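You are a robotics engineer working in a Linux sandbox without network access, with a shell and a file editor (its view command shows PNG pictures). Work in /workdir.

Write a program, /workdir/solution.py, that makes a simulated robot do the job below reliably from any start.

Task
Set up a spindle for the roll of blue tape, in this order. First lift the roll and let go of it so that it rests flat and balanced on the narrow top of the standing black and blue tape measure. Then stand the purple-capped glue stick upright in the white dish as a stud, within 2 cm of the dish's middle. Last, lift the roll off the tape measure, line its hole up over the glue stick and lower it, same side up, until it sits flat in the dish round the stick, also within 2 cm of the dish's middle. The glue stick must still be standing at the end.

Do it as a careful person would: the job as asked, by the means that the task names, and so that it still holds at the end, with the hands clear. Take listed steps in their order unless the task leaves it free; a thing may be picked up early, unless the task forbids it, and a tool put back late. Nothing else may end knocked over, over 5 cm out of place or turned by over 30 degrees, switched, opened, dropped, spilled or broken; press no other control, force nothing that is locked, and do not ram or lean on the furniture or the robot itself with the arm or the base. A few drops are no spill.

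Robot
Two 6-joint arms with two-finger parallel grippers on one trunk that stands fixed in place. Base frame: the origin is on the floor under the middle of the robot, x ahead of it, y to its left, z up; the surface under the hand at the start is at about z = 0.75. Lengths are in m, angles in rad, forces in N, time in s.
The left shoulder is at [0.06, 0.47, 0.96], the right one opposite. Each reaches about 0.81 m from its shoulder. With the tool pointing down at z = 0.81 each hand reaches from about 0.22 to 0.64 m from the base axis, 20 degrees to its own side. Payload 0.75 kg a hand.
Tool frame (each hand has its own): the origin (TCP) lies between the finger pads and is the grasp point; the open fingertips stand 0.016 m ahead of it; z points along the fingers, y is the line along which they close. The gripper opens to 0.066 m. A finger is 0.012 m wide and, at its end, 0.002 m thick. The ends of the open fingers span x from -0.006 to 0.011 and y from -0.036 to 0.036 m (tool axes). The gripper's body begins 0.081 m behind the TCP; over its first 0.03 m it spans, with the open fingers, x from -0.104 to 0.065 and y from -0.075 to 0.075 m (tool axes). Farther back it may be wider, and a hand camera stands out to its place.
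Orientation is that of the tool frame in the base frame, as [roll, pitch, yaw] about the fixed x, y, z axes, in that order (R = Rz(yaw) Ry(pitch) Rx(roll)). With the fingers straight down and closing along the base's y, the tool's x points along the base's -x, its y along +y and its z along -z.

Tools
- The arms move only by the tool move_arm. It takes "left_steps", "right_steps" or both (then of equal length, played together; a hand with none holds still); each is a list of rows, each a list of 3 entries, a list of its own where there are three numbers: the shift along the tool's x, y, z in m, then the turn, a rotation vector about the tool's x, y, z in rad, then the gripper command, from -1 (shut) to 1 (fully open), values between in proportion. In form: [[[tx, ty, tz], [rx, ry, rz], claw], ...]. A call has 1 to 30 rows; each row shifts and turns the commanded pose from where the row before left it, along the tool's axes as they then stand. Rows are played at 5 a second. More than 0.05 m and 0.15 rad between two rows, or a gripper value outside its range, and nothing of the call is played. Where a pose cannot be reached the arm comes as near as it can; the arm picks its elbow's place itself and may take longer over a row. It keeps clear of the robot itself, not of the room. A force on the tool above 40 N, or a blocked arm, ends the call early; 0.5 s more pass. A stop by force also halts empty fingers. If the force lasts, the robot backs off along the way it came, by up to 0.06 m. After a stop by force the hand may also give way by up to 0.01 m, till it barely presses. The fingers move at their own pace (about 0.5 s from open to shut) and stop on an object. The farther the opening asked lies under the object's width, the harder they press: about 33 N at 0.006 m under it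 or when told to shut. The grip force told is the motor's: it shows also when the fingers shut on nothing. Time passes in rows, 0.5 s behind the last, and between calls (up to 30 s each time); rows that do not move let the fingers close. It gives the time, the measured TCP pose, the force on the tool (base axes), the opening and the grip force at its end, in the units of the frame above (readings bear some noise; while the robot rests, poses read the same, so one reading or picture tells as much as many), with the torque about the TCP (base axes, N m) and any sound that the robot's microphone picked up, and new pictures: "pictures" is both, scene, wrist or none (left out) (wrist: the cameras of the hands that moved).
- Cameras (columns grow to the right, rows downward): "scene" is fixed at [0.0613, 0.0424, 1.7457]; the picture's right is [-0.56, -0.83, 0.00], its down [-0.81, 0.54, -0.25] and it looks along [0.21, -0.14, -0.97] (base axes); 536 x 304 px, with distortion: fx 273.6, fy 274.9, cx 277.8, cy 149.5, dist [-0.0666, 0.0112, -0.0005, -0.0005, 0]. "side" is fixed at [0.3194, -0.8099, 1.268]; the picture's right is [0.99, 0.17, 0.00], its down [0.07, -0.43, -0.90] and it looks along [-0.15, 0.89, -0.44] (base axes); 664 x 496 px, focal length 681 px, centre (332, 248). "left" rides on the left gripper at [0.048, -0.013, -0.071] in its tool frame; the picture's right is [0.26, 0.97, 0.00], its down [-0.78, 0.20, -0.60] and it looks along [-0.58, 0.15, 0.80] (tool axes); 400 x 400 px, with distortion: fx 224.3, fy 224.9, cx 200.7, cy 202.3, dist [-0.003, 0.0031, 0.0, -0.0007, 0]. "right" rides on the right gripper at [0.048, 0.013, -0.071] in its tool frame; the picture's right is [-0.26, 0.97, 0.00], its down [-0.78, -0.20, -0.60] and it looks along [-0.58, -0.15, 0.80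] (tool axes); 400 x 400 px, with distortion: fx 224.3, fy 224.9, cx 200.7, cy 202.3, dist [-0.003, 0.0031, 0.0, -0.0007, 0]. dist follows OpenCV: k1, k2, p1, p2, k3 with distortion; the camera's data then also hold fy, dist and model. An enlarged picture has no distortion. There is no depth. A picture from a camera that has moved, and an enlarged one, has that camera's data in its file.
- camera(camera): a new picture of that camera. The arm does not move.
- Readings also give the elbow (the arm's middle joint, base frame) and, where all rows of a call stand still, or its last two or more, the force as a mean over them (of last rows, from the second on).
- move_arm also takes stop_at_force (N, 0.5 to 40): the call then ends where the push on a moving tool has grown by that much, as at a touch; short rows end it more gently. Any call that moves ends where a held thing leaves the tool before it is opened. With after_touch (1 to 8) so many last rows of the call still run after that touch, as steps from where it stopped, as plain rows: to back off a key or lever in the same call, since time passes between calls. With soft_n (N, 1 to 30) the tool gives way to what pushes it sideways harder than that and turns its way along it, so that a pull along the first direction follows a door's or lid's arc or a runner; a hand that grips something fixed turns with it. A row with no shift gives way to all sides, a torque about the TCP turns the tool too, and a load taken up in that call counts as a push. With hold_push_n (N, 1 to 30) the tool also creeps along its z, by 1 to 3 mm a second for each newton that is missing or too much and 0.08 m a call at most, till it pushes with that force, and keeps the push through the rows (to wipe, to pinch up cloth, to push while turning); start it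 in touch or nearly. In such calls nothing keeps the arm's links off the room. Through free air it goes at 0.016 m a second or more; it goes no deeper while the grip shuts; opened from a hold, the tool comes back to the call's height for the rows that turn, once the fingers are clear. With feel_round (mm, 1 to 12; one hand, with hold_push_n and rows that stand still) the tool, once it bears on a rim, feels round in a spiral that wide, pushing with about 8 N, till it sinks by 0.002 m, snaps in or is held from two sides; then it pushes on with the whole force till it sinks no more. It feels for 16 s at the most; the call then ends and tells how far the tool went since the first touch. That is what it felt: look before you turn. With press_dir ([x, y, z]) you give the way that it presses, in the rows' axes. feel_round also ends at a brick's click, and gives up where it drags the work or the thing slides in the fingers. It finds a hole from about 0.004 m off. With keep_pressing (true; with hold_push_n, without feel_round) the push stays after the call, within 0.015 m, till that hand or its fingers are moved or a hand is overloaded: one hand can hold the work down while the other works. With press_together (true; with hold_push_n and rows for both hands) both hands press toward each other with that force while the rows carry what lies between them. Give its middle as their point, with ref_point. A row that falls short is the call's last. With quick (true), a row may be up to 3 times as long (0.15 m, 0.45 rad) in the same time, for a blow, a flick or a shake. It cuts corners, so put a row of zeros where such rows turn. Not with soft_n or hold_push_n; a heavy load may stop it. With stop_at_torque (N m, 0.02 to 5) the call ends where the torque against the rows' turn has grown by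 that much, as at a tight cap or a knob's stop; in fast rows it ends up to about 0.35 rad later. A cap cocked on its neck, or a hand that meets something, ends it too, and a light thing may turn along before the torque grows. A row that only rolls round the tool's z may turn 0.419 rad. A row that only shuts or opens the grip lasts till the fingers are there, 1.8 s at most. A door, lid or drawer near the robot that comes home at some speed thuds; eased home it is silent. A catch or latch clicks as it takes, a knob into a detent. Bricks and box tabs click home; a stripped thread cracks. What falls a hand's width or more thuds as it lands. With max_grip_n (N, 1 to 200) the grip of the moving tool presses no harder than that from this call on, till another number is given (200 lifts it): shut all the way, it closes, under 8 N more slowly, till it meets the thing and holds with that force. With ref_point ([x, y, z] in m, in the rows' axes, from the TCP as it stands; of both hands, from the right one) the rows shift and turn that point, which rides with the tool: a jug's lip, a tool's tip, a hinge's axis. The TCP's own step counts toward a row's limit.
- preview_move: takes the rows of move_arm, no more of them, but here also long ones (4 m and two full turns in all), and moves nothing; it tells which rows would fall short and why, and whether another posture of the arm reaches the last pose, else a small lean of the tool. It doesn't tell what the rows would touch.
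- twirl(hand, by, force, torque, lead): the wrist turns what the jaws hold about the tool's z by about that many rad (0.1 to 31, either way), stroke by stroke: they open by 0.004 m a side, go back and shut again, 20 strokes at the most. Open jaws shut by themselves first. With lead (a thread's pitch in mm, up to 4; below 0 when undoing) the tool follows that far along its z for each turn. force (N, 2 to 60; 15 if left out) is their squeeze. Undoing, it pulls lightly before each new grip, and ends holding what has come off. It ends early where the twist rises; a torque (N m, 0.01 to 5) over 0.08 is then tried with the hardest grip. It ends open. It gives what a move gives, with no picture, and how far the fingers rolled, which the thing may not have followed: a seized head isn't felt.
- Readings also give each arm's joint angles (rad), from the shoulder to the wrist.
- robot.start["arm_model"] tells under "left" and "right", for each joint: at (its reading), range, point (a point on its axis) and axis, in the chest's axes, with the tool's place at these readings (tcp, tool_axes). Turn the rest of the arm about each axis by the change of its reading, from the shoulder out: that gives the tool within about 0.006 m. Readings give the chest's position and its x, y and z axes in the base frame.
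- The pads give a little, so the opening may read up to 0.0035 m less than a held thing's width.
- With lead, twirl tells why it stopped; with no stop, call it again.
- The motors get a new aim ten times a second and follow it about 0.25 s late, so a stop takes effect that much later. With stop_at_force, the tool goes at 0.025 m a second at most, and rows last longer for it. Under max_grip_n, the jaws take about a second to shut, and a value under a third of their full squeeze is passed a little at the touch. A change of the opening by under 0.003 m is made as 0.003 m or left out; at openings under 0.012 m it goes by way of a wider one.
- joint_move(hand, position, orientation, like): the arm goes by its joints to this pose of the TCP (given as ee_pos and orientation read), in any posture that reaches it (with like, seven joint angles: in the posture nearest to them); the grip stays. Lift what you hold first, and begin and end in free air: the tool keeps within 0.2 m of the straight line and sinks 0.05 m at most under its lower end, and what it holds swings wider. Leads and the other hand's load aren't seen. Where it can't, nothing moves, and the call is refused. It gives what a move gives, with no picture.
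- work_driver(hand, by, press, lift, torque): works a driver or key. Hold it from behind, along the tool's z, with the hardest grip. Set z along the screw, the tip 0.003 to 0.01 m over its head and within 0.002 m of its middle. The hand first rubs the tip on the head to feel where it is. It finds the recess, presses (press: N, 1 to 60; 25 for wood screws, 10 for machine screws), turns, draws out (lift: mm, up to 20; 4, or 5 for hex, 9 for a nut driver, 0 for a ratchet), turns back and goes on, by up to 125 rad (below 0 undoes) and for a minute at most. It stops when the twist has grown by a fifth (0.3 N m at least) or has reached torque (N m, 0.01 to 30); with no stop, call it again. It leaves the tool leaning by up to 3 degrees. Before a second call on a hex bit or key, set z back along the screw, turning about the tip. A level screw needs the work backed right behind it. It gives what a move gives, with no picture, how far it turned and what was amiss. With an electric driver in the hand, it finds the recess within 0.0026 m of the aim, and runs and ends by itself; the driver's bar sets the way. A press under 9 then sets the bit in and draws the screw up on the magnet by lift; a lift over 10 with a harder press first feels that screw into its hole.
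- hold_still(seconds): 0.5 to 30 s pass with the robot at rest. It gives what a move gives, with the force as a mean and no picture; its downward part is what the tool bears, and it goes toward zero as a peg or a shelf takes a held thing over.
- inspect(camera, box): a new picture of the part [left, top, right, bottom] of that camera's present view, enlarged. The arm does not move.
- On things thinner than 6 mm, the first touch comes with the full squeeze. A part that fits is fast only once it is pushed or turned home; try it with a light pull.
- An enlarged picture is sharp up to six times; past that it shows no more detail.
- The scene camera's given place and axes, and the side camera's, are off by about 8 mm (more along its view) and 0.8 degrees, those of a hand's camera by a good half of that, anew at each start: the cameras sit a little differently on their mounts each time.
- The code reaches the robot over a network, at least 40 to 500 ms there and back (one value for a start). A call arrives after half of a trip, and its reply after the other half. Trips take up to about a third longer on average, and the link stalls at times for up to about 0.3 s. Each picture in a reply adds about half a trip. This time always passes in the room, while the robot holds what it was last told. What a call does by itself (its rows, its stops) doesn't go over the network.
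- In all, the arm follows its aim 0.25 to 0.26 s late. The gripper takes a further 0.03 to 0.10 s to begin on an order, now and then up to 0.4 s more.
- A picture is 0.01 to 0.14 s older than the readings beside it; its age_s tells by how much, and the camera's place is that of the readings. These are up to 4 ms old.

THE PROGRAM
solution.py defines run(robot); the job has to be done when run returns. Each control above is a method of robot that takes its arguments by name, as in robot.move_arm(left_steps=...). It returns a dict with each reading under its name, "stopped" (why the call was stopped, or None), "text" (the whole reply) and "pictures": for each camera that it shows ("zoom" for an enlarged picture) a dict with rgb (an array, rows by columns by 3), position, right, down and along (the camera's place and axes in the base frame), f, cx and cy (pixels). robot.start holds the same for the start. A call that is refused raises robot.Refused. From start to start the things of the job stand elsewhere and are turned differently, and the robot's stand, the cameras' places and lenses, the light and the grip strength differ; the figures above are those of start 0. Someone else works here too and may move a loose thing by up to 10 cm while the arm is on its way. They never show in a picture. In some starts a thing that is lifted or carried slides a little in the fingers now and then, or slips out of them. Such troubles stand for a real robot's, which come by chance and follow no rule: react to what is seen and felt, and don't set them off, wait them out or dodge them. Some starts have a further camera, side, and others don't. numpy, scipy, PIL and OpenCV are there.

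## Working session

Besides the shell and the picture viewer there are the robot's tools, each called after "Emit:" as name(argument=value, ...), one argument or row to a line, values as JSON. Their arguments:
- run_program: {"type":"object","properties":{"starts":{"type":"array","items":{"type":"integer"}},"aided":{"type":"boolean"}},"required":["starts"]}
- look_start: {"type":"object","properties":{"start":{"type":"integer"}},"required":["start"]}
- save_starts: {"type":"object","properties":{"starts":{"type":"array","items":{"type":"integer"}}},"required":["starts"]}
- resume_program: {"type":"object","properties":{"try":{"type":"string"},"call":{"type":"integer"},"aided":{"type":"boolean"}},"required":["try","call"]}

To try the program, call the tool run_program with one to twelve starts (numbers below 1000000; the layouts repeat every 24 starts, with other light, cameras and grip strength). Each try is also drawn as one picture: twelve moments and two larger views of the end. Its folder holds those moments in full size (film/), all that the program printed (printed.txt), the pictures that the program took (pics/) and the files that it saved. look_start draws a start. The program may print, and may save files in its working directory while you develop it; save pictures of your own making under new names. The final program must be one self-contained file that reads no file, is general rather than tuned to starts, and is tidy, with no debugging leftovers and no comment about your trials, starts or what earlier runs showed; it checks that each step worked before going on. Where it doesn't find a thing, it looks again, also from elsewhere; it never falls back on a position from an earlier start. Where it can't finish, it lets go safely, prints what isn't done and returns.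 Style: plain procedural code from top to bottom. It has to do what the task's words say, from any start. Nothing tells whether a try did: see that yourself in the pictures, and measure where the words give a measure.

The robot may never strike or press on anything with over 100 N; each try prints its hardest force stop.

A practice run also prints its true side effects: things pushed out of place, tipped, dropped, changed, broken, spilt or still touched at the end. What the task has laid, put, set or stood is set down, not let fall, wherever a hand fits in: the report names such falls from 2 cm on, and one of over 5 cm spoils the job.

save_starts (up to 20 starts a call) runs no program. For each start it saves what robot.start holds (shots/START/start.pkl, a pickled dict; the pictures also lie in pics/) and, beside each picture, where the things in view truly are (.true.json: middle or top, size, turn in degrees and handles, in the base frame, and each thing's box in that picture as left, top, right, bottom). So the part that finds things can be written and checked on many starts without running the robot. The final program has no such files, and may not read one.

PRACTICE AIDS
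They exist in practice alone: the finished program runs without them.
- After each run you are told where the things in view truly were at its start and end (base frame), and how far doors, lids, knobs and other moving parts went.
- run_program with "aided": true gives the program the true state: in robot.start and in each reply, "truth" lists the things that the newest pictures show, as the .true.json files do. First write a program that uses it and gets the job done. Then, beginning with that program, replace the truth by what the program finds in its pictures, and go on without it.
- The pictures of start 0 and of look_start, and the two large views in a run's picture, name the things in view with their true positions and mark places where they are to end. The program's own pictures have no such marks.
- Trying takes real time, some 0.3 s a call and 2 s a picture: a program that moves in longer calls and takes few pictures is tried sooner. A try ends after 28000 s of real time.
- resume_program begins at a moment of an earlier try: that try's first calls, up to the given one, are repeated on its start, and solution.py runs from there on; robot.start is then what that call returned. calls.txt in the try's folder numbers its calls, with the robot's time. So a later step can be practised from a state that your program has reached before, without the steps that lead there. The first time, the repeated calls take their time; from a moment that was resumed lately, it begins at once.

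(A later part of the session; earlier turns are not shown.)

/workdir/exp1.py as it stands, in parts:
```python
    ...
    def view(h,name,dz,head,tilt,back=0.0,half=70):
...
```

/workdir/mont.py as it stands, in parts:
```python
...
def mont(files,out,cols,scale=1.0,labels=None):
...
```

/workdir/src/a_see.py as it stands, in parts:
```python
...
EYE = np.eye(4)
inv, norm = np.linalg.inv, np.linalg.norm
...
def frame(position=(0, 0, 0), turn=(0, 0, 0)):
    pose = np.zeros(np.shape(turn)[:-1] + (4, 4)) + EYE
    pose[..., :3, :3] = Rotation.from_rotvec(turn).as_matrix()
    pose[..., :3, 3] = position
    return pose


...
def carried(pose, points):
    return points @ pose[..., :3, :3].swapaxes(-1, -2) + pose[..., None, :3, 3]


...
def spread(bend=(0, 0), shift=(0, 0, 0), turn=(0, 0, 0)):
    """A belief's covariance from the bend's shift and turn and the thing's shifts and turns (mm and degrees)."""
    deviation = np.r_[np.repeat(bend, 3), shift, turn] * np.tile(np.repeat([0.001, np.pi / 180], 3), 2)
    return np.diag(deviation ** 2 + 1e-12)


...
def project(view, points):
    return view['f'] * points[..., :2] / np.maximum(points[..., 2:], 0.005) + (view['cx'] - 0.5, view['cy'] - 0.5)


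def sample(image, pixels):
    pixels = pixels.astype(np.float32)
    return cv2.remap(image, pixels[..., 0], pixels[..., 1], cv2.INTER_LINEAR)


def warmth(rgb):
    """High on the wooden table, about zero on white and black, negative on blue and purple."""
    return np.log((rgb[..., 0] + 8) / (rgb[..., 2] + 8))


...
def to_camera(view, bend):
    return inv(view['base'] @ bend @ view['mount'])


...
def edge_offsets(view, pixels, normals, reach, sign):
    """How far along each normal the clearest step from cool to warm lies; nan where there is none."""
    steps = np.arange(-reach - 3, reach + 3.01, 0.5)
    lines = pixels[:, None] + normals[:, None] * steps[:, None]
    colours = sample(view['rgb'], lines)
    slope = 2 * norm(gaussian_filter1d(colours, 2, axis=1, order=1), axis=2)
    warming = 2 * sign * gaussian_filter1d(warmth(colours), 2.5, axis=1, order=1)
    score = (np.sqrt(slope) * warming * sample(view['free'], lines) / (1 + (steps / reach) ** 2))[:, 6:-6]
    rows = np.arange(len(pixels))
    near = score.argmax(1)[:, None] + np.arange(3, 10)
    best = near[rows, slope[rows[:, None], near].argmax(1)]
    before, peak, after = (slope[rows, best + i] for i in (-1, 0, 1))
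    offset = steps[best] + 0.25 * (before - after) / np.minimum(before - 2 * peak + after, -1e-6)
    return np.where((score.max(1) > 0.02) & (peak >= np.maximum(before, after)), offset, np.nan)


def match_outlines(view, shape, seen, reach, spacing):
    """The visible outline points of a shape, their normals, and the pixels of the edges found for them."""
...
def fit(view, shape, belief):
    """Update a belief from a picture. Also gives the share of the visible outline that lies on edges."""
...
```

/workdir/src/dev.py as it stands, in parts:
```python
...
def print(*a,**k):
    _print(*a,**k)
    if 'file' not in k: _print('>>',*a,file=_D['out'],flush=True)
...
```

```bash
cd /workdir && cat src/b_act.py
```

```text
# ---------------------------------------------------------------- moving
# The arm lags behind its commands, so every move is reckoned from the latest reading.

def tool(w, hand):
    reading = w['reading']
    return frame(reading[f'{hand}_ee_pos'], Rotation.from_euler('xyz', reading[f'{hand}_orientation']).as_rotvec())


def move(w, hand, goal, pace=0.025):
    """Command the difference between the goal and the reading. Gives what is still left of it."""
    now = tool(w, hand)
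    shift = goal[:3, 3] - now[:3, 3]
    turn = Rotation.from_matrix(now[:3, :3].T @ goal[:3, :3]).as_rotvec()
    count = min(30, 1 + int(max(norm(shift) / pace, norm(turn) / 0.1)))
    rows = [[(shift @ (now @ frame(turn=turn * i / count))[:3, :3] / count).tolist(), (turn / count).tolist(),
             w['claw'][hand]] for i in range(count)]
    w['reading'] = w['robot'].move_arm(**{f'{hand}_steps': rows})
    return goal[:3, 3] - tool(w, hand)[:3, 3]


def creep(w, hand, goal, drop, pull=0.6):
    """One short step down that also takes up a share of the sideways miss. Gives how far it fell short."""
    now = tool(w, hand)
    return -move(w, hand, frame((*pull * (goal - now)[:2, 3], -drop)) @ now, pace=0.006)[2]


def height_over(w, hand, goal):
    return tool(w, hand)[2, 3] - goal[2, 3]


def set_claw(w, hand, claw):
    w['claw'][hand] = claw
    w['reading'] = w['robot'].move_arm(**{f'{hand}_steps': [[[0, 0, 0], [0, 0, 0], claw]] * 3})
    return w['reading'][f'{hand}_finger_gap']


def safe_level(w, hand, pose):
    """The pose, raised if need be so that the fingers and their load clear everything on the table."""
    points = body(w['held'], pose @ w['grasp']) if holding(w, hand) else carried(pose, HAND)
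    return raised(pose, max(0, TABLE + 0.125 - points[:, 2].min()))


def holding(w, hand):
    return w['held'] is not None and w['hand'] == hand


def rise(w, hand):
    goal = safe_level(w, hand, tool(w, hand))
    for _ in range(3):
        if height_over(w, hand, goal) < -0.005:
            move(w, hand, raised(goal, 0.01), pace=0.02)


def travel(w, hand, goal):
    rise(w, hand)
    goal = safe_level(w, hand, goal)
    for _ in range(4):
        if norm(move(w, hand, goal)) < 0.02:
            return
    raise RuntimeError(f'the {hand} arm does not get where it should')


def park(w, hand):
    goal = frame((0.3, 0.5 * np.sign(SHOULDER[hand][1]), 1.03), (0, np.pi, 0))
    if norm(tool(w, hand)[:3, 3] - goal[:3, 3]) > 0.04:
        travel(w, hand, goal)


# ---------------------------------------------------------------- looking

def snap(w, camera, points=None, margin=0.015):
    """A view without distortion: all that the camera sees, or enlarged round the given points."""
    lens = w['robot'].start['pictures'][camera]
    on_hand = camera in SHOULDER
    view = dict(lens, base=tool(w, camera) if on_hand else camera_pose(lens), mount=w['mount'].get(camera, EYE))
    whole = np.array(lens['rgb'].shape[1::-1])
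    middle = half = whole / 2
    if points is not None:
        points = carried(to_camera(view, w['bend'].get(camera, EYE)), points)
        pixels = project(view, points)
        size = np.ptp(pixels, axis=0) / 2 + margin * lens['f'] / max(points[:, 2].mean(), 0.01)
        half = half * np.clip((size / half).max(), 1 / 6, 1)
        middle = np.clip((pixels.min(0) + pixels.max(0)) / 2, half, whole - half)
    box = np.round(np.r_[middle - half, middle + half]).astype(int).tolist()
    picture = w['robot'].inspect(camera=camera, box=box)['pictures']['zoom']
    rgb = picture['rgb'].astype(np.float32)
    view.update(picture, rgb=rgb, free=np.pad(np.ones_like(rgb[2:-2, 2:-2, 0], np.uint8), 2))
    if on_hand:
        view['base'] = camera_pose(picture) @ inv(w['given mount'][camera])
        for side in (-1, 1):
            points = carried(inv(view['mount']), finger(side, w['reading'][f'{camera}_finger_gap'], 0, 0.06))
            view['free'] = without(view['free'], silhouette(view, points), 4)
    return view


def look(w, camera, points=None, margin=0.015):
    """Like snap, with what the hand's load hides marked too."""
    view = snap(w, camera, points, margin)
    if holding(w, camera):
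        cover(view, w['held'], inv(view['mount']) @ w['grasp'])
    return view


def calibrate(w, hand):
    """Find the hand camera's true place on the hand from the fingertips in its picture."""
    for claw, lean in ((1, 0), (0.2, 0), (1, -0.25), (0.2, -0.25), (1, 0.25), (0.2, 0.25)):
        move(w, hand, frame(tool(w, hand)[:3, 3], (0, np.pi - lean, 0)))
        gap = set_claw(w, hand, claw)
        shape = [(finger(side, gap, 0, 0.02), 'dark', 1, None) for side in (-1, 1)]
        shape += [(finger(side, gap, 0.018, 0.05), None, 0, None) for side in (-1, 1)]
        view = snap(w, hand, carried(tool(w, hand), np.r_[shape[0][0], shape[1][0]]), 0.008)
        view.update(base=EYE, free=np.ones_like(view['free']))
        belief, share = fit(view, shape, (EYE, EYE, spread(shift=(4, 4, 4))))
        if share > 0.85:
            w['mount'][hand] = inv(belief[1]) @ w['given mount'][hand]
            set_claw(w, hand, 1)
            return
    raise RuntimeError(f'the {hand} fingertips cannot be made out')


def resting_poses(w, name):
    """The ways in which a thing may lie: as it last did, or upright on the table."""
    turns = np.arange(0, 2 * np.pi, 0.3) if name == MEASURE else [0]
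    rests = [frame((TABLE + HALF_HEIGHT[name]) * UP, turn * UP) for turn in turns]
    return rests + [w['pose'][name]] if name in w['pose'] and off_table(name, w['pose'][name]) else rests


def off_table(name, pose):
    return pose[2, 3] > TABLE + HALF_HEIGHT[name] + 0.004


def first_belief(w, camera, name, pose):
    bend = w['bend'].get(camera, EYE)
    doubt = (8, 0.8) if camera not in SHOULDER else (8, 2.5) if bend is EYE else (6, 1.5)
    lean = 2 if name == ROLL and off_table(name, pose) else 0.3
    return bend, pose, spread(doubt, (10, 10, 0.5), (lean, lean, 10 if name == MEASURE else 0))


def search(w, camera, view, name, spots):
    """Look for a thing in a view and check each candidate in an enlarged one. Gives a belief, or None."""
    bend, shape, rests = w['bend'].get(camera, EYE), SHAPES[name], resting_poses(w, name)
    for rough in candidates(view, bend, shape, rests, spots):
        close = look(w, camera, body(name, rough), 0.03)
        near = rough[:2, 3] + grid(*[np.arange(-0.04, 0.041, 0.003)] * 2)
        results = [fit(close, shape, first_belief(w, camera, name, pose))
                   for pose in candidates(close, bend, shape, rests, near)]
        belief, share = max(results, key=lambda result: result[1], default=(None, 0))
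        if share > GOOD_FIT:
            w['pose'][name] = belief[1]
            return belief
    return None


def survey(w, names):
    """Find things anywhere on the table."""
    spots = grid(np.arange(0.15, 0.65, 0.005), np.arange(-0.65, 0.65, 0.005))
    for hand in SHOULDER:
        park(w, hand)
    view = w['overview'] = snap(w, 'scene')
    for name in names:
        belief = search(w, 'scene', view, name, spots)
        if belief is None:
            raise RuntimeError(f'the {name} is not to be found')
        cover(view, name, to_camera(view, belief[0]) @ belief[1])


def locate(w, hand, name):
    """Find a thing near its last known place with the hand camera."""
    spots = w['pose'][name][:2, 3] + grid(*[np.arange(-0.14, 0.14, 0.004)] * 2)
    belief = search(w, hand, look(w, hand), name, spots)
    if belief is None:
        raise RuntimeError(f'the {name} is not where it was')
    w['bend'][hand], w['looked from'] = belief[0], tool(w, hand)
    return belief


def follow(w, hand, name, belief, needed=True):
    """Update a belief from where the hand is now."""
    bend, pose, covariance = belief
    way = norm(tool(w, hand)[:3, 3] - w['looked from'][:3, 3])
    belief = bend, pose, covariance + spread((0.5 + 10 * way, 0.15 + 3 * way))
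    better, share = fit(look(w, hand, body(name, pose)), SHAPES[name], belief)
    if share > GOOD_FIT:
        belief = better
    elif needed:
        raise RuntimeError(f'the {name} is not where it was')
    w['bend'][hand], w['pose'][name], w['looked from'] = belief[0], belief[1], tool(w, hand)
    return belief


def check_grasp(w, hand):
    """Measure how the held thing sits in the fingers."""
    name = w['held']
    if abs(w['reading'][f'{hand}_finger_gap'] - WIDTH[name]) < 0.008:
        view = snap(w, hand, body(name, tool(w, hand) @ w['bend'][hand] @ w['grasp']), 0.01)
        belief = EYE, w['grasp'], spread(shift=(4, 0.5, 4), turn=(1, 8, 0))
        belief, share = fit(dict(view, base=EYE), SHAPES[name], belief)
        if share > GOOD_FIT:
            w['grasp'] = belief[1]
            return
    w['held'] = None
    raise RuntimeError(f'the {name} is not in the fingers')


# ---------------------------------------------------------------- planning

HAND = np.concatenate([finger(side, 0.066, *np.arange(0, 0.09, 0.01)) for side in (-1, 1)] + [
    grid(np.linspace(-0.104, 0.065, 12), np.linspace(-0.075, 0.075, 11), [-0.081]),
    grid([0.03, 0.05, 0.07], np.linspace(-0.035, 0.035, 5), [-0.06])])


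def planned_grasp(name, lean):
    """How an upright thing is to sit in the fingers when they lean outward by `lean`."""
    return frame((0.001, 0, 0.01), (0, np.pi + lean, 0)) @ frame((0, 0, -0.0035 if name == ROLL else 0))


def tool_for(point, heading, grasp):
    """The tool pose that holds a thing upright with its middle at this point."""
    pose = frame(turn=heading * UP) @ frame(turn=(0, np.pi, 0))
    axis = pose[:3, :3] @ grasp[:3, 2]
    turn = np.cross(axis, UP)
    pose = frame(turn=turn * np.arctan2(norm(turn), axis[2]) / max(norm(turn), 1e-9)) @ pose
    pose[:3, 3] = point - pose[:3, :3] @ grasp[:3, 3]
    return pose


def best_heading(w, hand, name, grasp, point):
    """The cost and the heading of the easiest way for a hand to hold a thing at this point."""
    others = [body(other, pose)[::2] for other, pose in w['pose'].items()
              if other != name and norm(pose[:2, 3] - point[:2]) > 0.025]
    obstacles = np.concatenate(others + [[(0, 0, 0)]])
    outward = point - SHOULDER[hand]
    options = [(np.inf, 0)]
    for twist in np.radians(np.arange(-90, 91, 10)):
        heading = np.arctan2(outward[1], outward[0]) + twist
        pose = tool_for(point, heading, grasp)
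        wrist = carried(pose, np.array([(0, 0, -0.2)]))[0]
        stretch = [norm(wrist + height * UP - SHOULDER[hand]) for height in (0, TABLE + 0.19 - pose[2, 3])]
        if 0.2 < min(stretch) and max(stretch) < 0.595:
            points = carried(pose, HAND)
            room = np.maximum(cdist(points[:, :2], obstacles[:, :2]), points[:, 2:] - obstacles[:, 2]).min()
            options.append((abs(twist) + 150 * max(0, 0.02 - room) + 30 * max(0, max(stretch) - 0.56), heading))
    return min(options)


def best_plan(w, name, target):
    """The cost, hand and grasp for carrying a thing to the target point in one go."""
    options = []
    for hand in SHOULDER:
        for lean in np.radians(np.arange(0, 26, 5)):
            grasp = planned_grasp(name, lean)
            cost = sum(best_heading(w, hand, name, grasp, point)[0] for point in (w['pose'][name][:3, 3], target))
            options.append((cost + 2 * lean, hand, grasp))
    return min(options, key=lambda option: option[0])


def relay_spot(w, name):
    """A bare place on the table that both hands reach."""
    view = w['overview']
    spots = grid(np.arange(0.24, 0.45, 0.02), np.arange(-0.12, 0.13, 0.02), [TABLE])
    patch = lathe(*[(radius, 0) for radius in range(5, 56, 5)])
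    wood = sample(warmth(view['rgb']), project(view, carried(to_camera(view, EYE), spots[:, None] + patch)))
    clutter = np.median(wood) - np.percentile(wood, 1, axis=1)
    room = cdist(spots[:, :2], [pose[:2, 3] for other, pose in w['pose'].items() if other != name]).min(1)
    stretch = cdist(spots[:, :2], [shoulder[:2] for shoulder in SHOULDER.values()]).max(1)
    cost = 3 * np.maximum(clutter, 0.3) + 20 * np.maximum(0.15 - room, 0) + 10 * np.maximum(stretch - 0.54, 0)
    return spots[cost.argmin()] + HALF_HEIGHT[name] * UP


def seat(w, name, base):
    """Where the middle of a thing is to rest on its base."""
    return np.r_[w['pose'][base][:2, 3], (MEASURE_TOP if base == MEASURE else DISH_FLOOR) + HALF_HEIGHT[name]]


# ---------------------------------------------------------------- handling

def sink(w, hand, goal, height):
    """Go down through free air to this height over the goal."""
    for _ in range(12):
        left = height_over(w, hand, goal) - height
        if left > 0.003:
            move(w, hand, raised(goal, height + max(0, left - 0.02)), pace=0.01)


def line_up(w, hand, goal, entry):
    """Sink in short steps till the hand is right over the goal, staying above the height `entry`."""
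    for _ in range(10):
        miss = (goal - tool(w, hand))[:2, 3]
        if norm(miss) < 0.0015 and abs(miss @ goal[:2, 1]) < 0.0006:
            return
        if height_over(w, hand, goal) < entry + 0.004:
            break
        creep(w, hand, goal, 0.0015, pull=0.8)
    if norm(miss) > 0.003 or abs(miss @ goal[:2, 1]) > 0.0013:
        raise RuntimeError('the hand does not line up')


def lower(w, hand, goal, height, pull):
    """Creep down to this height over the goal. False if the hand meets something before."""
    blocked = 0
    for _ in range(30):
        left = height_over(w, hand, goal) - height
        if left < 0.001:
            return True
        blocked = max(0, blocked + creep(w, hand, goal, min(left, 0.012 if left > 0.02 else 0.005), pull) - 0.001)
        if blocked > 0.005:
            break
    return False


def pick(w, hand, name, grasp, belief):
    heading = best_heading(w, hand, name, grasp, belief[1][:3, 3])[1]
    entry = 0.013 if name == ROLL else 0.055

    def goal():
        return tool_for(w['pose'][name][:3, 3], heading, grasp) @ inv(w['bend'][hand])

    for height in (0.04, 0.018):
        sink(w, hand, goal(), entry + height)
        belief = follow(w, hand, name, belief)
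    line_up(w, hand, goal(), entry)
    if not lower(w, hand, goal(), 0, pull=0.3):
        raise RuntimeError(f'the fingers do not pass the {name}')
    set_claw(w, hand, -1)
    w['held'], w['hand'], w['grasp'] = name, hand, inv(tool(w, hand) @ belief[0]) @ belief[1]
    check_grasp(w, hand)
    rise(w, hand)
    check_grasp(w, hand)


def put(w, hand, base, point):
    name = w['held']
    heading = best_heading(w, hand, name, w['grasp'], point)[1]
    entry = 2 * HALF_HEIGHT[STICK] if base == STICK else 0.002
    belief = None

    def goal():
        return tool_for(seat(w, name, base) if base else point, heading, w['grasp']) @ inv(w['bend'][hand])

    for side in (-1, 1) if base else ():
        swing = side * (0.08 if name == ROLL else 0.03) / norm(point[:2] - SHOULDER[hand][:2])
        travel(w, hand, frame(SHOULDER[hand], swing * UP) @ frame(-SHOULDER[hand]) @ raised(goal(), entry + 0.06))
        check_grasp(w, hand)
        belief = follow(w, hand, base, belief) if belief else locate(w, hand, base)
    travel(w, hand, raised(goal(), entry + 0.06))
    for height in (0.035, 0.018):
        sink(w, hand, goal(), entry + height)
        check_grasp(w, hand)
        if base:
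            belief = follow(w, hand, base, belief, needed=False)
    line_up(w, hand, goal(), entry)
    if lower(w, hand, goal(), -0.012, pull=0.5) or height_over(w, hand, goal()) > 0.012:
        raise RuntimeError(f'the {name} does not come to rest where it should')
    print(f'touch at {1000 * height_over(w, hand, goal()):.1f}')
    creep(w, hand, goal(), -0.006, pull=0)
    w['pose'][name] = tool(w, hand) @ w['bend'][hand] @ w['grasp']
    set_claw(w, hand, 1)
    w['held'] = None
    rise(w, hand)
    view = snap(w, hand, body(name, w['pose'][name]))
    placed, share = fit(view, SHAPES[name], (w['bend'][hand], w['pose'][name], spread((1, 0.3), (4, 4, 3), (4, 4, 0))))
    print(f'{name} put: off {1000 * (placed[1][:3, 3] - (seat(w, name, base) if base else point))} mm, tilt {tilt(placed[1]):.1f}, share {share:.2f}')
    w['pose'][name] = placed[1]


def transfer(w, name, base):
    """Carry a thing to its base, or to a relay spot if no hand reaches both. True if it went to the base."""
    target = seat(w, name, base)
    cost, hand, grasp = best_plan(w, name, target)
    if cost > 3:
        base, target = None, relay_spot(w, name)
        cost, hand, grasp = best_plan(w, name, target)
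    print(f'{name} to {base} by {hand} cost {cost:.2f} lean {180 - tilt(grasp):.0f}')
    for other in SHOULDER:
        if other != hand:
            park(w, other)
    point = w['pose'][name][:3, 3]
    above = tool_for(point, best_heading(w, hand, name, grasp, point)[1], grasp)
    travel(w, hand, raised(above, 0.11))
    belief = locate(w, hand, name)
    if norm(belief[1][:3, 3] - point) > 0.03:
        return False
    pick(w, hand, name, grasp, belief)
    put(w, hand, base, target)
    return base is not None


def run(robot):
    w = dict(robot=robot, reading=robot.start, claw=dict.fromkeys(SHOULDER, 1), bend=dict.fromkeys(SHOULDER, EYE),
             pose={}, held=None)
    w['given mount'] = {hand: inv(tool(w, hand)) @ camera_pose(robot.start['pictures'][hand]) for hand in SHOULDER}
    w['mount'] = dict(w['given mount'])
    for hand in SHOULDER:
        calibrate(w, hand)
    survey(w, (ROLL, STICK, DISH, MEASURE))
    for name, base in ((ROLL, MEASURE), (STICK, DISH), (ROLL, STICK)):
        for _ in range(4):
            if transfer(w, name, base):
                break
    for hand in SHOULDER:
        park(w, hand)
```

```bash
cd /workdir && cat src/dev.py && cat t4.py && cat t5.py && cat t3.py && cat mont.py && ls runs
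```

```text
# ======================= development wrapper (not part of the final program)
import pickle as _pk, traceback as _tb, sys as _sys, time as _time
np.set_printoptions(precision=1, suppress=True, linewidth=200)
_TN={ROLL:'insulating tape',MEASURE:'tape measure',STICK:'glue stick',DISH:'trinket dish'}
_D=dict(truth={},log=[],n=0,out=open('dev.txt','w'),calls=0,w=None)
def _p(*a): print(*a,file=_D['out'],flush=True)
_print=print
def print(*a,**k):
    _print(*a,**k)
    if 'file' not in k: _print('>>',*a,file=_D['out'],flush=True)
class _Spy:
    def __init__(s,r): s.r=r; s.start=r.start; s.Refused=r.Refused; s.note(r.start)
    def note(s,o):
        t=o.get('truth')
        if isinstance(t,dict): t=t.get('things')
        for x in t or []: _D['truth'][x['name']]=dict(x,call=_D['calls'])
    def __getattr__(s,k):
        def f(**a):
            _D['calls']+=1
            o=getattr(s.r,k)(**a); s.note(o)
            if o.get('stopped'): _p('   STOPPED',o['stopped'],'|',o['text'][:300])
            elif 'sound' in o.get('text','').lower(): _p('   SOUND',[l for l in o['text'].split('\n') if 'sound' in l.lower()])
            return o
        return f
def _tr(name):
    t=_D['truth'].get(_TN.get(name))
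    return '' if not t else f"T[{t['call']}] {np.array(t['centre'])*1e3} tilt {t.get('tilt')} yaw {t.get('yaw')}"
def _rv(T): return np.degrees(Rotation.from_matrix(T[:3,:3]).as_rotvec())
_fit=fit
def _draw(view,shape,b,label):
    im=(255*(view['rgb'][...,::-1]/255)**.7).astype(np.uint8).copy()
    im[view['free']==0]=(im[view['free']==0]*.7+(40,0,0)).astype(np.uint8)
    seen=to_camera(view,b[0])@b[1];mm=.001*view['f']/max(seen[2,3],.05)
    try:
        sp,n,e=match_outlines(view,shape,seen,max(3,.5*mm),1.5*mm);u=project(view,carried(seen,sp));r=((u-e)*n).sum(1)
        for a,x in zip(u,r): cv2.circle(im,tuple(np.round(a).astype(int).tolist()),1,(0,255,0) if abs(x)<.3*mm+.5 else (0,0,255),-1)
    except Exception as ex: label+=' ERR'
    cv2.putText(im,label,(3,14),0,.5,(0,255,255),1);return im
def _note(view,shape,belief,b,q,who):
    name=next((n for n in SHAPES if SHAPES[n] is shape),'other');k=_D['n'];_D['n']+=1
    cv2.imwrite(f'd{k:03}.jpg',_draw(view,shape,b,f'{k} {who} {name} {q:.2f}'))
    _D['log'].append(dict(k=k,who=who,name=name,shape=None if name!='other' else shape,view=dict(view,rgb=view['rgb'].astype(np.uint8)),prior=belief,post=b,share=q,truth=dict(_D['truth']),call=_D['calls']))
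    rel=inv(view['base']@b[0])@b[1];rel0=inv(view['base']@belief[0])@belief[1]
    _p(f"  fit{k} c{_D['calls']} {who} {name} q={q:.2f} pose {b[1][:3,3]*1e3} tilt {tilt(b[1]):.1f} rel {rel[:3,3]*1e3} d {(rel-rel0)[:3,3]*1e3} bend {b[0][:3,3]*1e3} {_rv(b[0])} {_tr(name)}")
def fit(view,shape,belief,*a,**k):
    b,q=_fit(view,shape,belief,*a,**k);who=_sys._getframe(1).f_code.co_name
    _note(view,shape,belief,b,q,who)
    return b,q
_move=move
def move(w,hand,goal,*a,**k):
    _D['w']=w;r=_move(w,hand,goal,*a,**k);T=tool(w,hand);o=goal[:2,3]-SHOULDER[hand][:2];H=frame(turn=np.arctan2(o[1],o[0])*UP)[:3,:3]
    fr=_sys._getframe(1);who=fr.f_code.co_name
    if who=='creep': who=fr.f_back.f_code.co_name;short=T[2,3]-goal[2,3];goal=fr.f_locals['goal'];who+=f' short {short*1e3:.1f}'
    _p(f"c{_D['calls']} t{w['reading']['clock']:.0f} {who} {hand[0]} at {T[:3,3]*1e3} err {H.T@(T[:3,3]-goal[:3,3])*1e3} rot {H.T@_rv(T@inv(goal))} gap {w['reading'][hand+'_finger_gap']*1e3:.1f}")
    return r
_run=run
def run(robot):
    t0=_time.process_time()
    try: _run(_Spy(robot))
    except Exception:
        _print('EXC',_tb.format_exc().strip().split('\n')[-1],[f.name for f in _tb.extract_tb(_sys.exc_info()[2])][2:]);_p(_tb.format_exc())
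    finally:
        _pk.dump(_D['log'],open('fits.pkl','wb'));_print('calls',_D['calls'],'fits',_D['n'],'cpu',round(_time.process_time()-t0))
import sys,pickle,time
exec(open('src/a_see.py').read())
np.set_printoptions(precision=1,suppress=True,linewidth=200)
L=pickle.load(open('runs/007_start5/fits.pkl','rb'))
for l in L:
    if l['name']=='other': continue
    v=dict(l['view'],rgb=l['view']['rgb'].astype(np.float32));b=l['prior']
    t=time.time();r,q=fit(v,SHAPES[l['name']],b)
    rel=inv(v['base']@r[0])@r[1];r0=inv(v['base']@l['post'][0])@l['post'][1]
    print(l['k'],l['who'],l['name'],round(l['share'],2),'->',round(q,2),rel[:3,3]*1e3,np.degrees(rel[:2,2]),'was',r0[:3,3]*1e3,np.degrees(r0[:2,2]),round(time.time()-t,2))
import sys,pickle,time
exec(open('src/a_see.py').read())
np.set_printoptions(precision=1,suppress=True,linewidth=200)
l=pickle.load(open('runs/008_start0/fits.pkl','rb'))[0]
v=dict(l['view'],rgb=l['view']['rgb'].astype(np.float32));b=l['post']
seen=to_camera(v,b[0])@b[1];mm=.001*v['f']/seen[2,3];print(mm)
for reach in (19,8,3):
    sp,n,e=match_outlines(v,l['shape'],seen,reach,1.5*mm);u=project(v,carried(seen,sp));print(reach,((e-u)*n).sum(1))
import sys,pickle,json,time
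exec(open('src/a_see.py').read())
from mont import mont
TN={ROLL:'insulating tape',MEASURE:'tape measure',STICK:'glue stick',DISH:'trinket dish'}
spots=grid(np.arange(.16,.62,.005),np.arange(-.62,.62,.005))
for s in range(int(sys.argv[1]),int(sys.argv[2])):
    st=pickle.load(open(f'shots/{s}/start.pkl','rb'));p=st['pictures']['scene']
    K=np.array([[p['f'],0,p['cx']-.5],[0,p['fy'],p['cy']-.5],[0,0,1]]);K2=K.copy();K2[1,1]=p['f']
    rgb=cv2.undistort(p['rgb'],K,np.array(p['dist']),None,K2).astype(np.float32)
    v=dict(rgb=rgb,f=p['f'],cx=p['cx'],cy=p['cy'],base=camera_pose(p),mount=EYE,free=np.ones(rgb.shape[:2],np.uint8))
    T={t['name']:t for t in json.load(open(f'shots/{s}/pics/000_scene.true.json'))['things']}
    line=f'{s:2} ';t0=time.time()
    for n in TN:
        c=candidates(v,EYE,n,resting_poses(n),spots)
        t=T.get(TN[n])
        d=[norm(q[:2,3]-t['centre'][:2])*1000 for q in c] if t else []
        sc=[likeness(v,SHAPES[n],(to_camera(v,EYE)@q)[None])[0] for q in c]
        if n==ROLL: cover(v,n,to_camera(v,EYE)@c[0])
        line+=f"{n[:4]} "+(' '.join(f'{a:3.0f}({b:.2f})' for a,b in zip(d,sc)) if t else 'hidden').ljust(30)+'| '
    print(line,round(time.time()-t0,1))
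import sys,cv2,numpy as np
def mont(files,out,cols,scale=1.0,labels=None):
    ims=[cv2.imread(f) if isinstance(f,str) else f for f in files]
    ims=[cv2.resize(i,None,fx=scale,fy=scale,interpolation=cv2.INTER_AREA if scale<1 else cv2.INTER_CUBIC) for i in ims]
    h=max(i.shape[0] for i in ims);w=max(i.shape[1] for i in ims)
    rows=(len(ims)+cols-1)//cols
    M=np.zeros((rows*h,cols*w,3),np.uint8)
    for k,i in enumerate(ims):
        r,c=divmod(k,cols)
        M[r*h:r*h+i.shape[0],c*w:c*w+i.shape[1]]=i
        if labels: cv2.putText(M,str(labels[k]),(c*w+3,r*h+14),0,0.5,(0,255,0),1)
    cv2.imwrite(out,M)
if __name__=='__main__':
    mont(sys.argv[4:],sys.argv[1],int(sys.argv[2]),float(sys.argv[3]),[f.split('/')[-1][:-4] for f in sys.argv[4:]])
003_start24
004_start24
005_start0
005_start24
005_start4
005_start5
005_start7
005_start9
006_start22
006_start30
006_start38
007_start4
007_start5
008_start0
008_start4
008_start5
008_start7
```

```bash
cd /workdir && cat > t6.py <<'EOF'
import sys,pickle,time,glob
src=open('src/a_see.py').read()
exec(src)
np.set_printoptions(precision=1,suppress=True,linewidth=200)
def mk(win,powr,eps,c=8):
    def edge_offsets(view, pixels, normals, reach, sign):
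        steps = np.arange(-reach - 4, reach + 4.01, 0.5)
        lines = pixels[:, None] + normals[:, None] * steps[:, None]
        colours = sample(view['rgb'], lines)
        slope = 2 * norm(gaussian_filter1d(colours, 2, axis=1, order=1), axis=2)
        wm=np.log((colours[..., 0] + c) / (colours[..., 2] + c))
        warming = 2 * sign * gaussian_filter1d(wm, 2.5, axis=1, order=1)
        score = (slope**powr * (warming+eps) * sample(view['free'], lines) / (1 + (steps / reach) ** 2))[:, 8:-8]
        rows = np.arange(len(pixels))
        near = score.argmax(1)[:, None] + np.arange(8-win, 9+win)
        best = near[rows, slope[rows[:, None], near].argmax(1)]
        before, peak, after = (slope[rows, best + i] for i in (-1, 0, 1))
        offset = steps[best] + 0.25 * (before - after) / np.minimum(before - 2 * peak + after, -1e-6)
        return np.where((score.max(1) > 0.02) & (peak >= np.maximum(before, after)), offset, np.nan)
    return edge_offsets
V={'cur':mk(3,.5,0),'w6':mk(6,.5,0),'w6c25':mk(6,.5,0,25),'w4c40':mk(4,.5,0,40),'p1':mk(4,1,.01),'w6e':mk(6,.5,.01)}
for f in sorted(glob.glob('runs/00[78]_start*/fits.pkl')):
    L=pickle.load(open(f,'rb'))
    for l in L:
        if l['name']!='other' or l.get('shape') is None: continue
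        v=dict(l['view'],rgb=l['view']['rgb'].astype(np.float32));b=l['prior']
        line=f"{f[5:15]} {l['k']} "
        for k,fn in V.items():
            edge_offsets=fn
            r,q=fit(v,l['shape'],b)
            line+=f"| {k} {q:.2f} {r[1][:3,3]*1e3} "
        print(line)
EOF
python3 t6.py
```

```text
007_start4 0 | cur 0.88 [ 5.1  1.8 -3.6] | w6 0.88 [ 5.   1.8 -3.6] | w6c25 0.88 [ 5.1  1.8 -3.7] | w4c40 0.88 [ 5.1  1.8 -3.7] | p1 0.88 [ 5.1  1.8 -3.6] | w6e 0.88 [ 5.1  1.8 -3.7] 
007_start4 1 | cur 0.93 [4.7 0.1 1.1] | w6 1.00 [4.7 0.1 1.1] | w6c25 1.00 [4.7 0.1 1.1] | w4c40 1.00 [4.7 0.1 1.1] | p1 1.00 [4.7 0.1 1.1] | w6e 1.00 [4.7 0.1 1.1] 
007_start5 0 | cur 0.76 [ 5.3 -4.4  1.8] | w6 0.93 [ 5.3 -4.4  2. ] | w6c25 0.95 [ 5.4 -4.4  2. ] | w4c40 0.95 [ 5.4 -4.4  2. ] | p1 0.93 [ 5.3 -4.4  2. ] | w6e 0.93 [ 5.3 -4.4  2. ] 
007_start5 1 | cur 0.80 [-2.4 -2.2 -0.6] | w6 0.78 [-2.4 -2.2 -0.6] | w6c25 0.78 [-2.4 -2.2 -0.6] | w4c40 0.78 [-2.3 -2.2 -0.6] | p1 0.78 [-2.4 -2.2 -0.6] | w6e 0.78 [-2.4 -2.2 -0.6] 
008_start0 0 | cur 0.50 [-1.5  5.3  0.9] | w6 0.95 [-2.8  4.7  3.1] | w6c25 0.95 [-2.8  4.7  3.1] | w4c40 0.95 [-2.8  4.7  3.1] | p1 0.95 [-2.8  4.7  3.1] | w6e 0.95 [-2.8  4.7  3.1] 
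008_start0 1 | cur 0.47 [-1.7  4.8 -0.5] | w6 0.68 [-1.7  3.7  0.1] | w6c25 0.68 [-2.   3.9  0.8] | w4c40 0.68 [-2.   3.9  0.8] | p1 0.68 [-2.   3.9  0.8] | w6e 0.68 [-2.   3.9  0.8] 
008_start0 2 | cur 0.52 [-1.4  5.3  0.7] | w6 0.98 [-2.9  4.7  3. ] | w6c25 0.98 [-2.8  4.7  3. ] | w4c40 0.98 [-2.8  4.7  3. ] | p1 0.98 [-2.8  4.7  3. ] | w6e 1.00 [-2.8  4.7  3. ] 
008_start0 3 | cur 0.55 [-1.4  4.8 -0.1] | w6 0.68 [-2.   3.9  0.8] | w6c25 0.71 [-1.7  3.7  0.1] | w4c40 0.71 [-1.7  3.6  0. ] | p1 0.71 [-1.7  3.6  0. ] | w6e 0.68 [-2.   3.9  0.8] 
008_start0 4 | cur 0.55 [-0.9  5.5  0. ] | w6 0.95 [-2.8  4.6  2.9] | w6c25 0.95 [-2.8  4.6  2.9] | w4c40 0.88 [-2.8  4.6  2.8] | p1 0.88 [-2.8  4.6  2.9] | w6e 0.95 [-2.8  4.6  2.9] 
008_start0 5 | cur 0.49 [-0.8  4.9 -0.4] | w6 0.69 [-1.6  3.6 -0. ] | w6c25 0.69 [-1.6  3.6  0. ] | w4c40 0.69 [-1.6  3.6 -0.1] | p1 0.69 [-1.6  3.6 -0.1] | w6e 0.69 [-1.6  3.6  0. ] 
008_start4 0 | cur 0.88 [ 5.   1.8 -3.6] | w6 0.90 [ 5.1  1.8 -3.7] | w6c25 0.90 [ 5.1  1.8 -3.7] | w4c40 0.90 [ 5.1  1.8 -3.7] | p1 0.88 [ 5.   1.8 -3.6] | w6e 0.90 [ 5.1  1.8 -3.7] 
008_start4 1 | cur 0.98 [4.8 0.1 1.1] | w6 1.00 [4.8 0.1 1.1] | w6c25 0.98 [4.8 0.1 1.1] | w4c40 1.00 [4.8 0.1 1.1] | p1 1.00 [4.8 0.1 1.1] | w6e 1.00 [4.8 0.1 1.1] 
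008_start5 0 | cur 0.59 [ 4.7 -4.2  0.9] | w6 0.93 [ 5.3 -4.4  1.9] | w6c25 0.93 [ 5.3 -4.4  1.9] | w4c40 0.95 [ 5.3 -4.4  1.9] | p1 0.93 [ 5.3 -4.4  1.9] | w6e 0.93 [ 5.3 -4.4  1.9] 
008_start5 1 | cur 0.35 [ 3.7 -4.  -0.4] | w6 1.00 [ 5.3 -4.4  2.2] | w6c25 1.00 [ 5.3 -4.4  2.2] | w4c40 1.00 [ 5.3 -4.4  2.2] | p1 1.00 [ 5.3 -4.4  2.1] | w6e 1.00 [ 5.3 -4.4  2.2] 
008_start5 2 | cur 0.55 [ 5.3 -4.4  1.5] | w6 1.00 [ 5.4 -4.4  1.8] | w6c25 1.00 [ 5.4 -4.4  1.8] | w4c40 1.00 [ 5.4 -4.4  1.8] | p1 0.95 [ 5.4 -4.4  1.8] | w6e 0.98 [ 5.4 -4.4  1.9] 
008_start5 3 | cur 0.54 [ 5.3 -4.4  1.8] | w6 1.00 [ 5.3 -4.4  2.2] | w6c25 1.00 [ 5.3 -4.4  2.2] | w4c40 0.98 [ 5.3 -4.4  2.2] | p1 0.98 [ 5.3 -4.4  2.2] | w6e 1.00 [ 5.3 -4.4  2.2] 
008_start5 4 | cur 0.48 [ 4.2 -4.1  0.7] | w6 0.53 [ 4.2 -4.2  1.1] | w6c25 0.50 [ 4.  -4.   0.4] | w4c40 0.56 [ 4.  -3.9  0.3] | p1 0.64 [ 4.3 -4.3  1.1] | w6e 0.66 [ 4.3 -4.3  1.1] 
008_start5 5 | cur 0.43 [ 3.7 -4.  -0.4] | w6 0.51 [ 4.3 -4.2  0.5] | w6c25 0.45 [ 4.  -4.1  0.1] | w4c40 0.95 [ 5.3 -4.4  2.1] | p1 0.64 [ 4.6 -4.3  1.1] | w6e 0.43 [ 4.1 -4.1  0.2] 
008_start7 0 | cur 0.65 [ 0.4 -1.2  0.8] | w6 0.88 [ 4.   0.5 -6.7] | w6c25 0.88 [ 4.   0.5 -6.7] | w4c40 0.88 [ 4.   0.5 -6.7] | p1 0.88 [ 4.   0.5 -6.7] | w6e 0.88 [ 4.   0.5 -6.7] 
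008_start7 1 | cur 0.41 [ 1.   0.3 -0.5] | w6 0.57 [ 1.5  0.4 -1.2] | w6c25 0.57 [ 0.2 -0.   1. ] | w4c40 0.57 [0.5 0.1 0.5] | p1 0.58 [0.7 0.2 0.2] | w6e 0.57 [ 1.5  0.4 -1.2] 
008_start7 2 | cur 0.62 [ 1.2 -0.7 -0.7] | w6 0.86 [ 3.9  0.5 -6.6] | w6c25 0.87 [ 3.9  0.5 -6.7] | w4c40 0.86 [ 3.9  0.5 -6.7] | p1 0.86 [ 3.9  0.5 -6.6] | w6e 0.86 [ 3.9  0.5 -6.7] 
008_start7 3 | cur 0.52 [ 0.8  0.2 -0.1] | w6 0.69 [ 1.3  0.4 -0.6] | w6c25 0.71 [ 1.6  0.4 -1.2] | w4c40 0.68 [ 1.3  0.4 -0.7] | p1 0.69 [ 1.6  0.4 -1.2] | w6e 0.69 [ 1.3  0.4 -0.6] 
008_start7 4 | cur 0.46 [-0.6 -1.4  0.3] | w6 0.88 [ 3.9  0.5 -6.6] | w6c25 0.88 [ 3.9  0.5 -6.6] | w4c40 0.88 [ 3.9  0.5 -6.6] | p1 0.87 [ 4.   0.5 -6.7] | w6e 0.88 [ 3.9  0.5 -6.6] 
008_start7 5 | cur 0.49 [-0.9 -0.   0.1] | w6 0.67 [ 0.1 -0.   1.3] | w6c25 0.65 [0.2 0.  1.3] | w4c40 0.65 [0.1 0.  1.3] | p1 0.72 [ 0.  -0.   1.5] | w6e 0.67 [ 0.1 -0.   1.3] 
```

```bash
cd /workdir && python3 - <<'EOF'
import re
s=open('src/a_see.py').read()
s=s.replace("steps = np.arange(-reach - 3, reach + 3.01, 0.5)","steps = np.arange(-reach - 4, reach + 4.01, 0.5)")
s=s.replace("/ (1 + (steps / reach) ** 2))[:, 6:-6]","/ (1 + (steps / reach) ** 2))[:, 8:-8]")
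s=s.replace("near = score.argmax(1)[:, None] + np.arange(3, 10)","near = score.argmax(1)[:, None] + np.arange(3, 14)")
s=s.replace("return np.log((rgb[..., 0] + 8) / (rgb[..., 2] + 8))","return np.log((rgb[..., 0] + 15) / (rgb[..., 2] + 15))") if False else s
open('src/a_see.py','w').write(s)
EOF
cat > dv.py <<'EOF'
# offline helpers
import sys,pickle,time,glob
exec(open('src/a_see.py').read())
np.set_printoptions(precision=1,suppress=True,linewidth=200)
from mont import mont
def load(run): return pickle.load(open(f'runs/{run}/fits.pkl','rb'))
def V(l): return dict(l['view'],rgb=l['view']['rgb'].astype(np.float32))
def draw(view,shape,b,label):
    im=(255*(view['rgb'][...,::-1]/255)**.7).astype(np.uint8).copy()
    im[view['free']==0]=(im[view['free']==0]*.7+(40,0,0)).astype(np.uint8)
    seen=to_camera(view,b[0])@b[1];mm=.001*view['f']/max(seen[2,3],.05)
    sp,n,e=match_outlines(view,shape,seen,max(3,.5*mm),1.5*mm);u=project(view,carried(seen,sp));r=((u-e)*n).sum(1)
    for a,x in zip(u,r): cv2.circle(im,tuple(np.round(a).astype(int).tolist()),1,(0,255,0) if abs(x)<.3*mm+.5 else (0,0,255),-1)
    cv2.putText(im,label,(3,30),0,.5,(0,255,255),1);return im
EOF
cat > t7.py <<'EOF'
exec(open('dv.py').read())
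ims=[]
for run,k in (('008_start7',0),('008_start7',1),('008_start0',0),('008_start0',1),('007_start5',1),('008_start5',4)):
    l=load(run)[k];v=V(l);r,q=fit(v,l['shape'],l['prior']);ims.append(draw(v,l['shape'],r,f'{run} {k} {q:.2f}'))
mont(ims,'v/a.png',3,.8)
EOF
python3 t7.py
```

```text
(no output)
```

View /workdir/v/a.png

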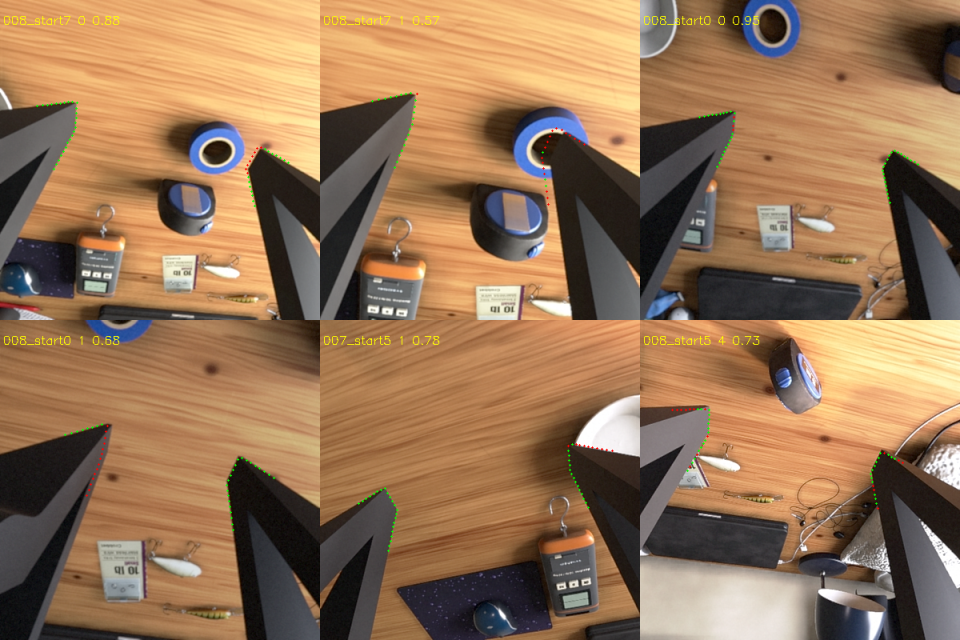

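```bash
cd /workdir && cat > t7.py <<'EOF'
exec(open('dv.py').read())
ims=[]
for run,k in (('008_start7',0),('008_start7',2),('008_start0',1),('008_start7',5)):
    l=load(run)[k];v=V(l);r,q=fit(v,l['shape'],l['prior']);im=draw(v,l['shape'],r,f'{run} {k} {q:.2f}');ims.append(im[90:290]);print(v['f'],v['cx'],v['cy'],r[1][:3,3]*1e3, np.sqrt(np.diag(r[2]))[6:9]*1e3)
    # other starts
    for t in np.random.default_rng(1).normal(size=(12,3))*.004:
        r2,q2=fit(v,l['shape'],(EYE,frame(t),spread(shift=(10,10,10))*1))
        print('   ',round(q2,2),r2[1][:3,3]*1e3)
mont(ims,'v/a.png',2,1.8)
EOF
python3 t7.py
```

```text
311.0 204.7 210.6 [ 4.   0.5 -6.6] [0.5 0.3 1.3]
    1.0 [ 4.3  0.7 -7.8]
    1.0 [ 4.3  0.7 -7.8]
    1.0 [ 4.3  0.7 -7.7]
    1.0 [ 4.3  0.7 -7.7]
    1.0 [ 4.3  0.7 -7.8]
    1.0 [ 4.3  0.7 -7.8]
    1.0 [ 4.3  0.7 -7.7]
    1.0 [ 4.3  0.7 -7.6]
    0.98 [ 4.3  0.7 -7.7]
    1.0 [ 4.3  0.7 -7.8]
    1.0 [ 4.3  0.7 -7.7]
    1.0 [ 4.3  0.7 -7.7]
311.0 204.7 210.6 [ 3.9  0.5 -6.6] [0.5 0.3 1.3]
    1.0 [ 4.3  0.7 -7.8]
    1.0 [ 4.3  0.7 -7.8]
    0.98 [ 4.3  0.7 -7.7]
    1.0 [ 4.3  0.7 -7.7]
    1.0 [ 4.3  0.6 -7.8]
    1.0 [ 4.3  0.7 -7.8]
    0.98 [ 4.3  0.6 -7.6]
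    1.0 [ 4.3  0.6 -7.6]
    0.98 [ 4.3  0.6 -7.7]
    0.98 [ 4.3  0.7 -7.7]
    1.0 [ 4.3  0.6 -7.8]
    0.98 [ 4.3  0.7 -7.7]
415.0 199.1 212.5 [-1.7  3.7  0.1] [1.2 0.9 2.9]
    1.0 [-3.1  4.8  3.7]
    1.0 [-3.2  4.8  3.8]
    1.0 [-3.2  4.8  3.8]
    0.98 [-3.2  4.8  3.8]
    1.0 [-3.1  4.8  3.7]
    1.0 [-3.1  4.8  3.6]
    0.98 [-3.2  4.8  3.8]
    1.0 [-3.2  4.9  3.9]
    1.0 [-3.2  4.8  3.7]
    0.98 [-3.2  4.8  3.8]
    1.0 [-3.   4.8  3.5]
    1.0 [-3.   4.8  3.6]
415.0 199.1 211.6 [0.1 0.  1.3] [1.  0.4 2.1]
    0.81 [ 4.   0.7 -6.9]
    0.67 [-0.5  0.1  2.8]
    0.67 [-0.4  0.1  2.7]
    0.7 [-0.2  0.1  2.1]
    0.67 [-0.2  0.   2. ]
    0.62 [-0.1  0.   1.9]
    0.69 [-0.2  0.   2.1]
    0.85 [ 4.   0.7 -6.9]
    0.29 [-7.4 -1.1  4. ]
    0.67 [-0.2  0.   2.2]
    0.83 [ 4.1  0.7 -7.2]
    0.31 [-5.1 -0.8 -0.1]
```

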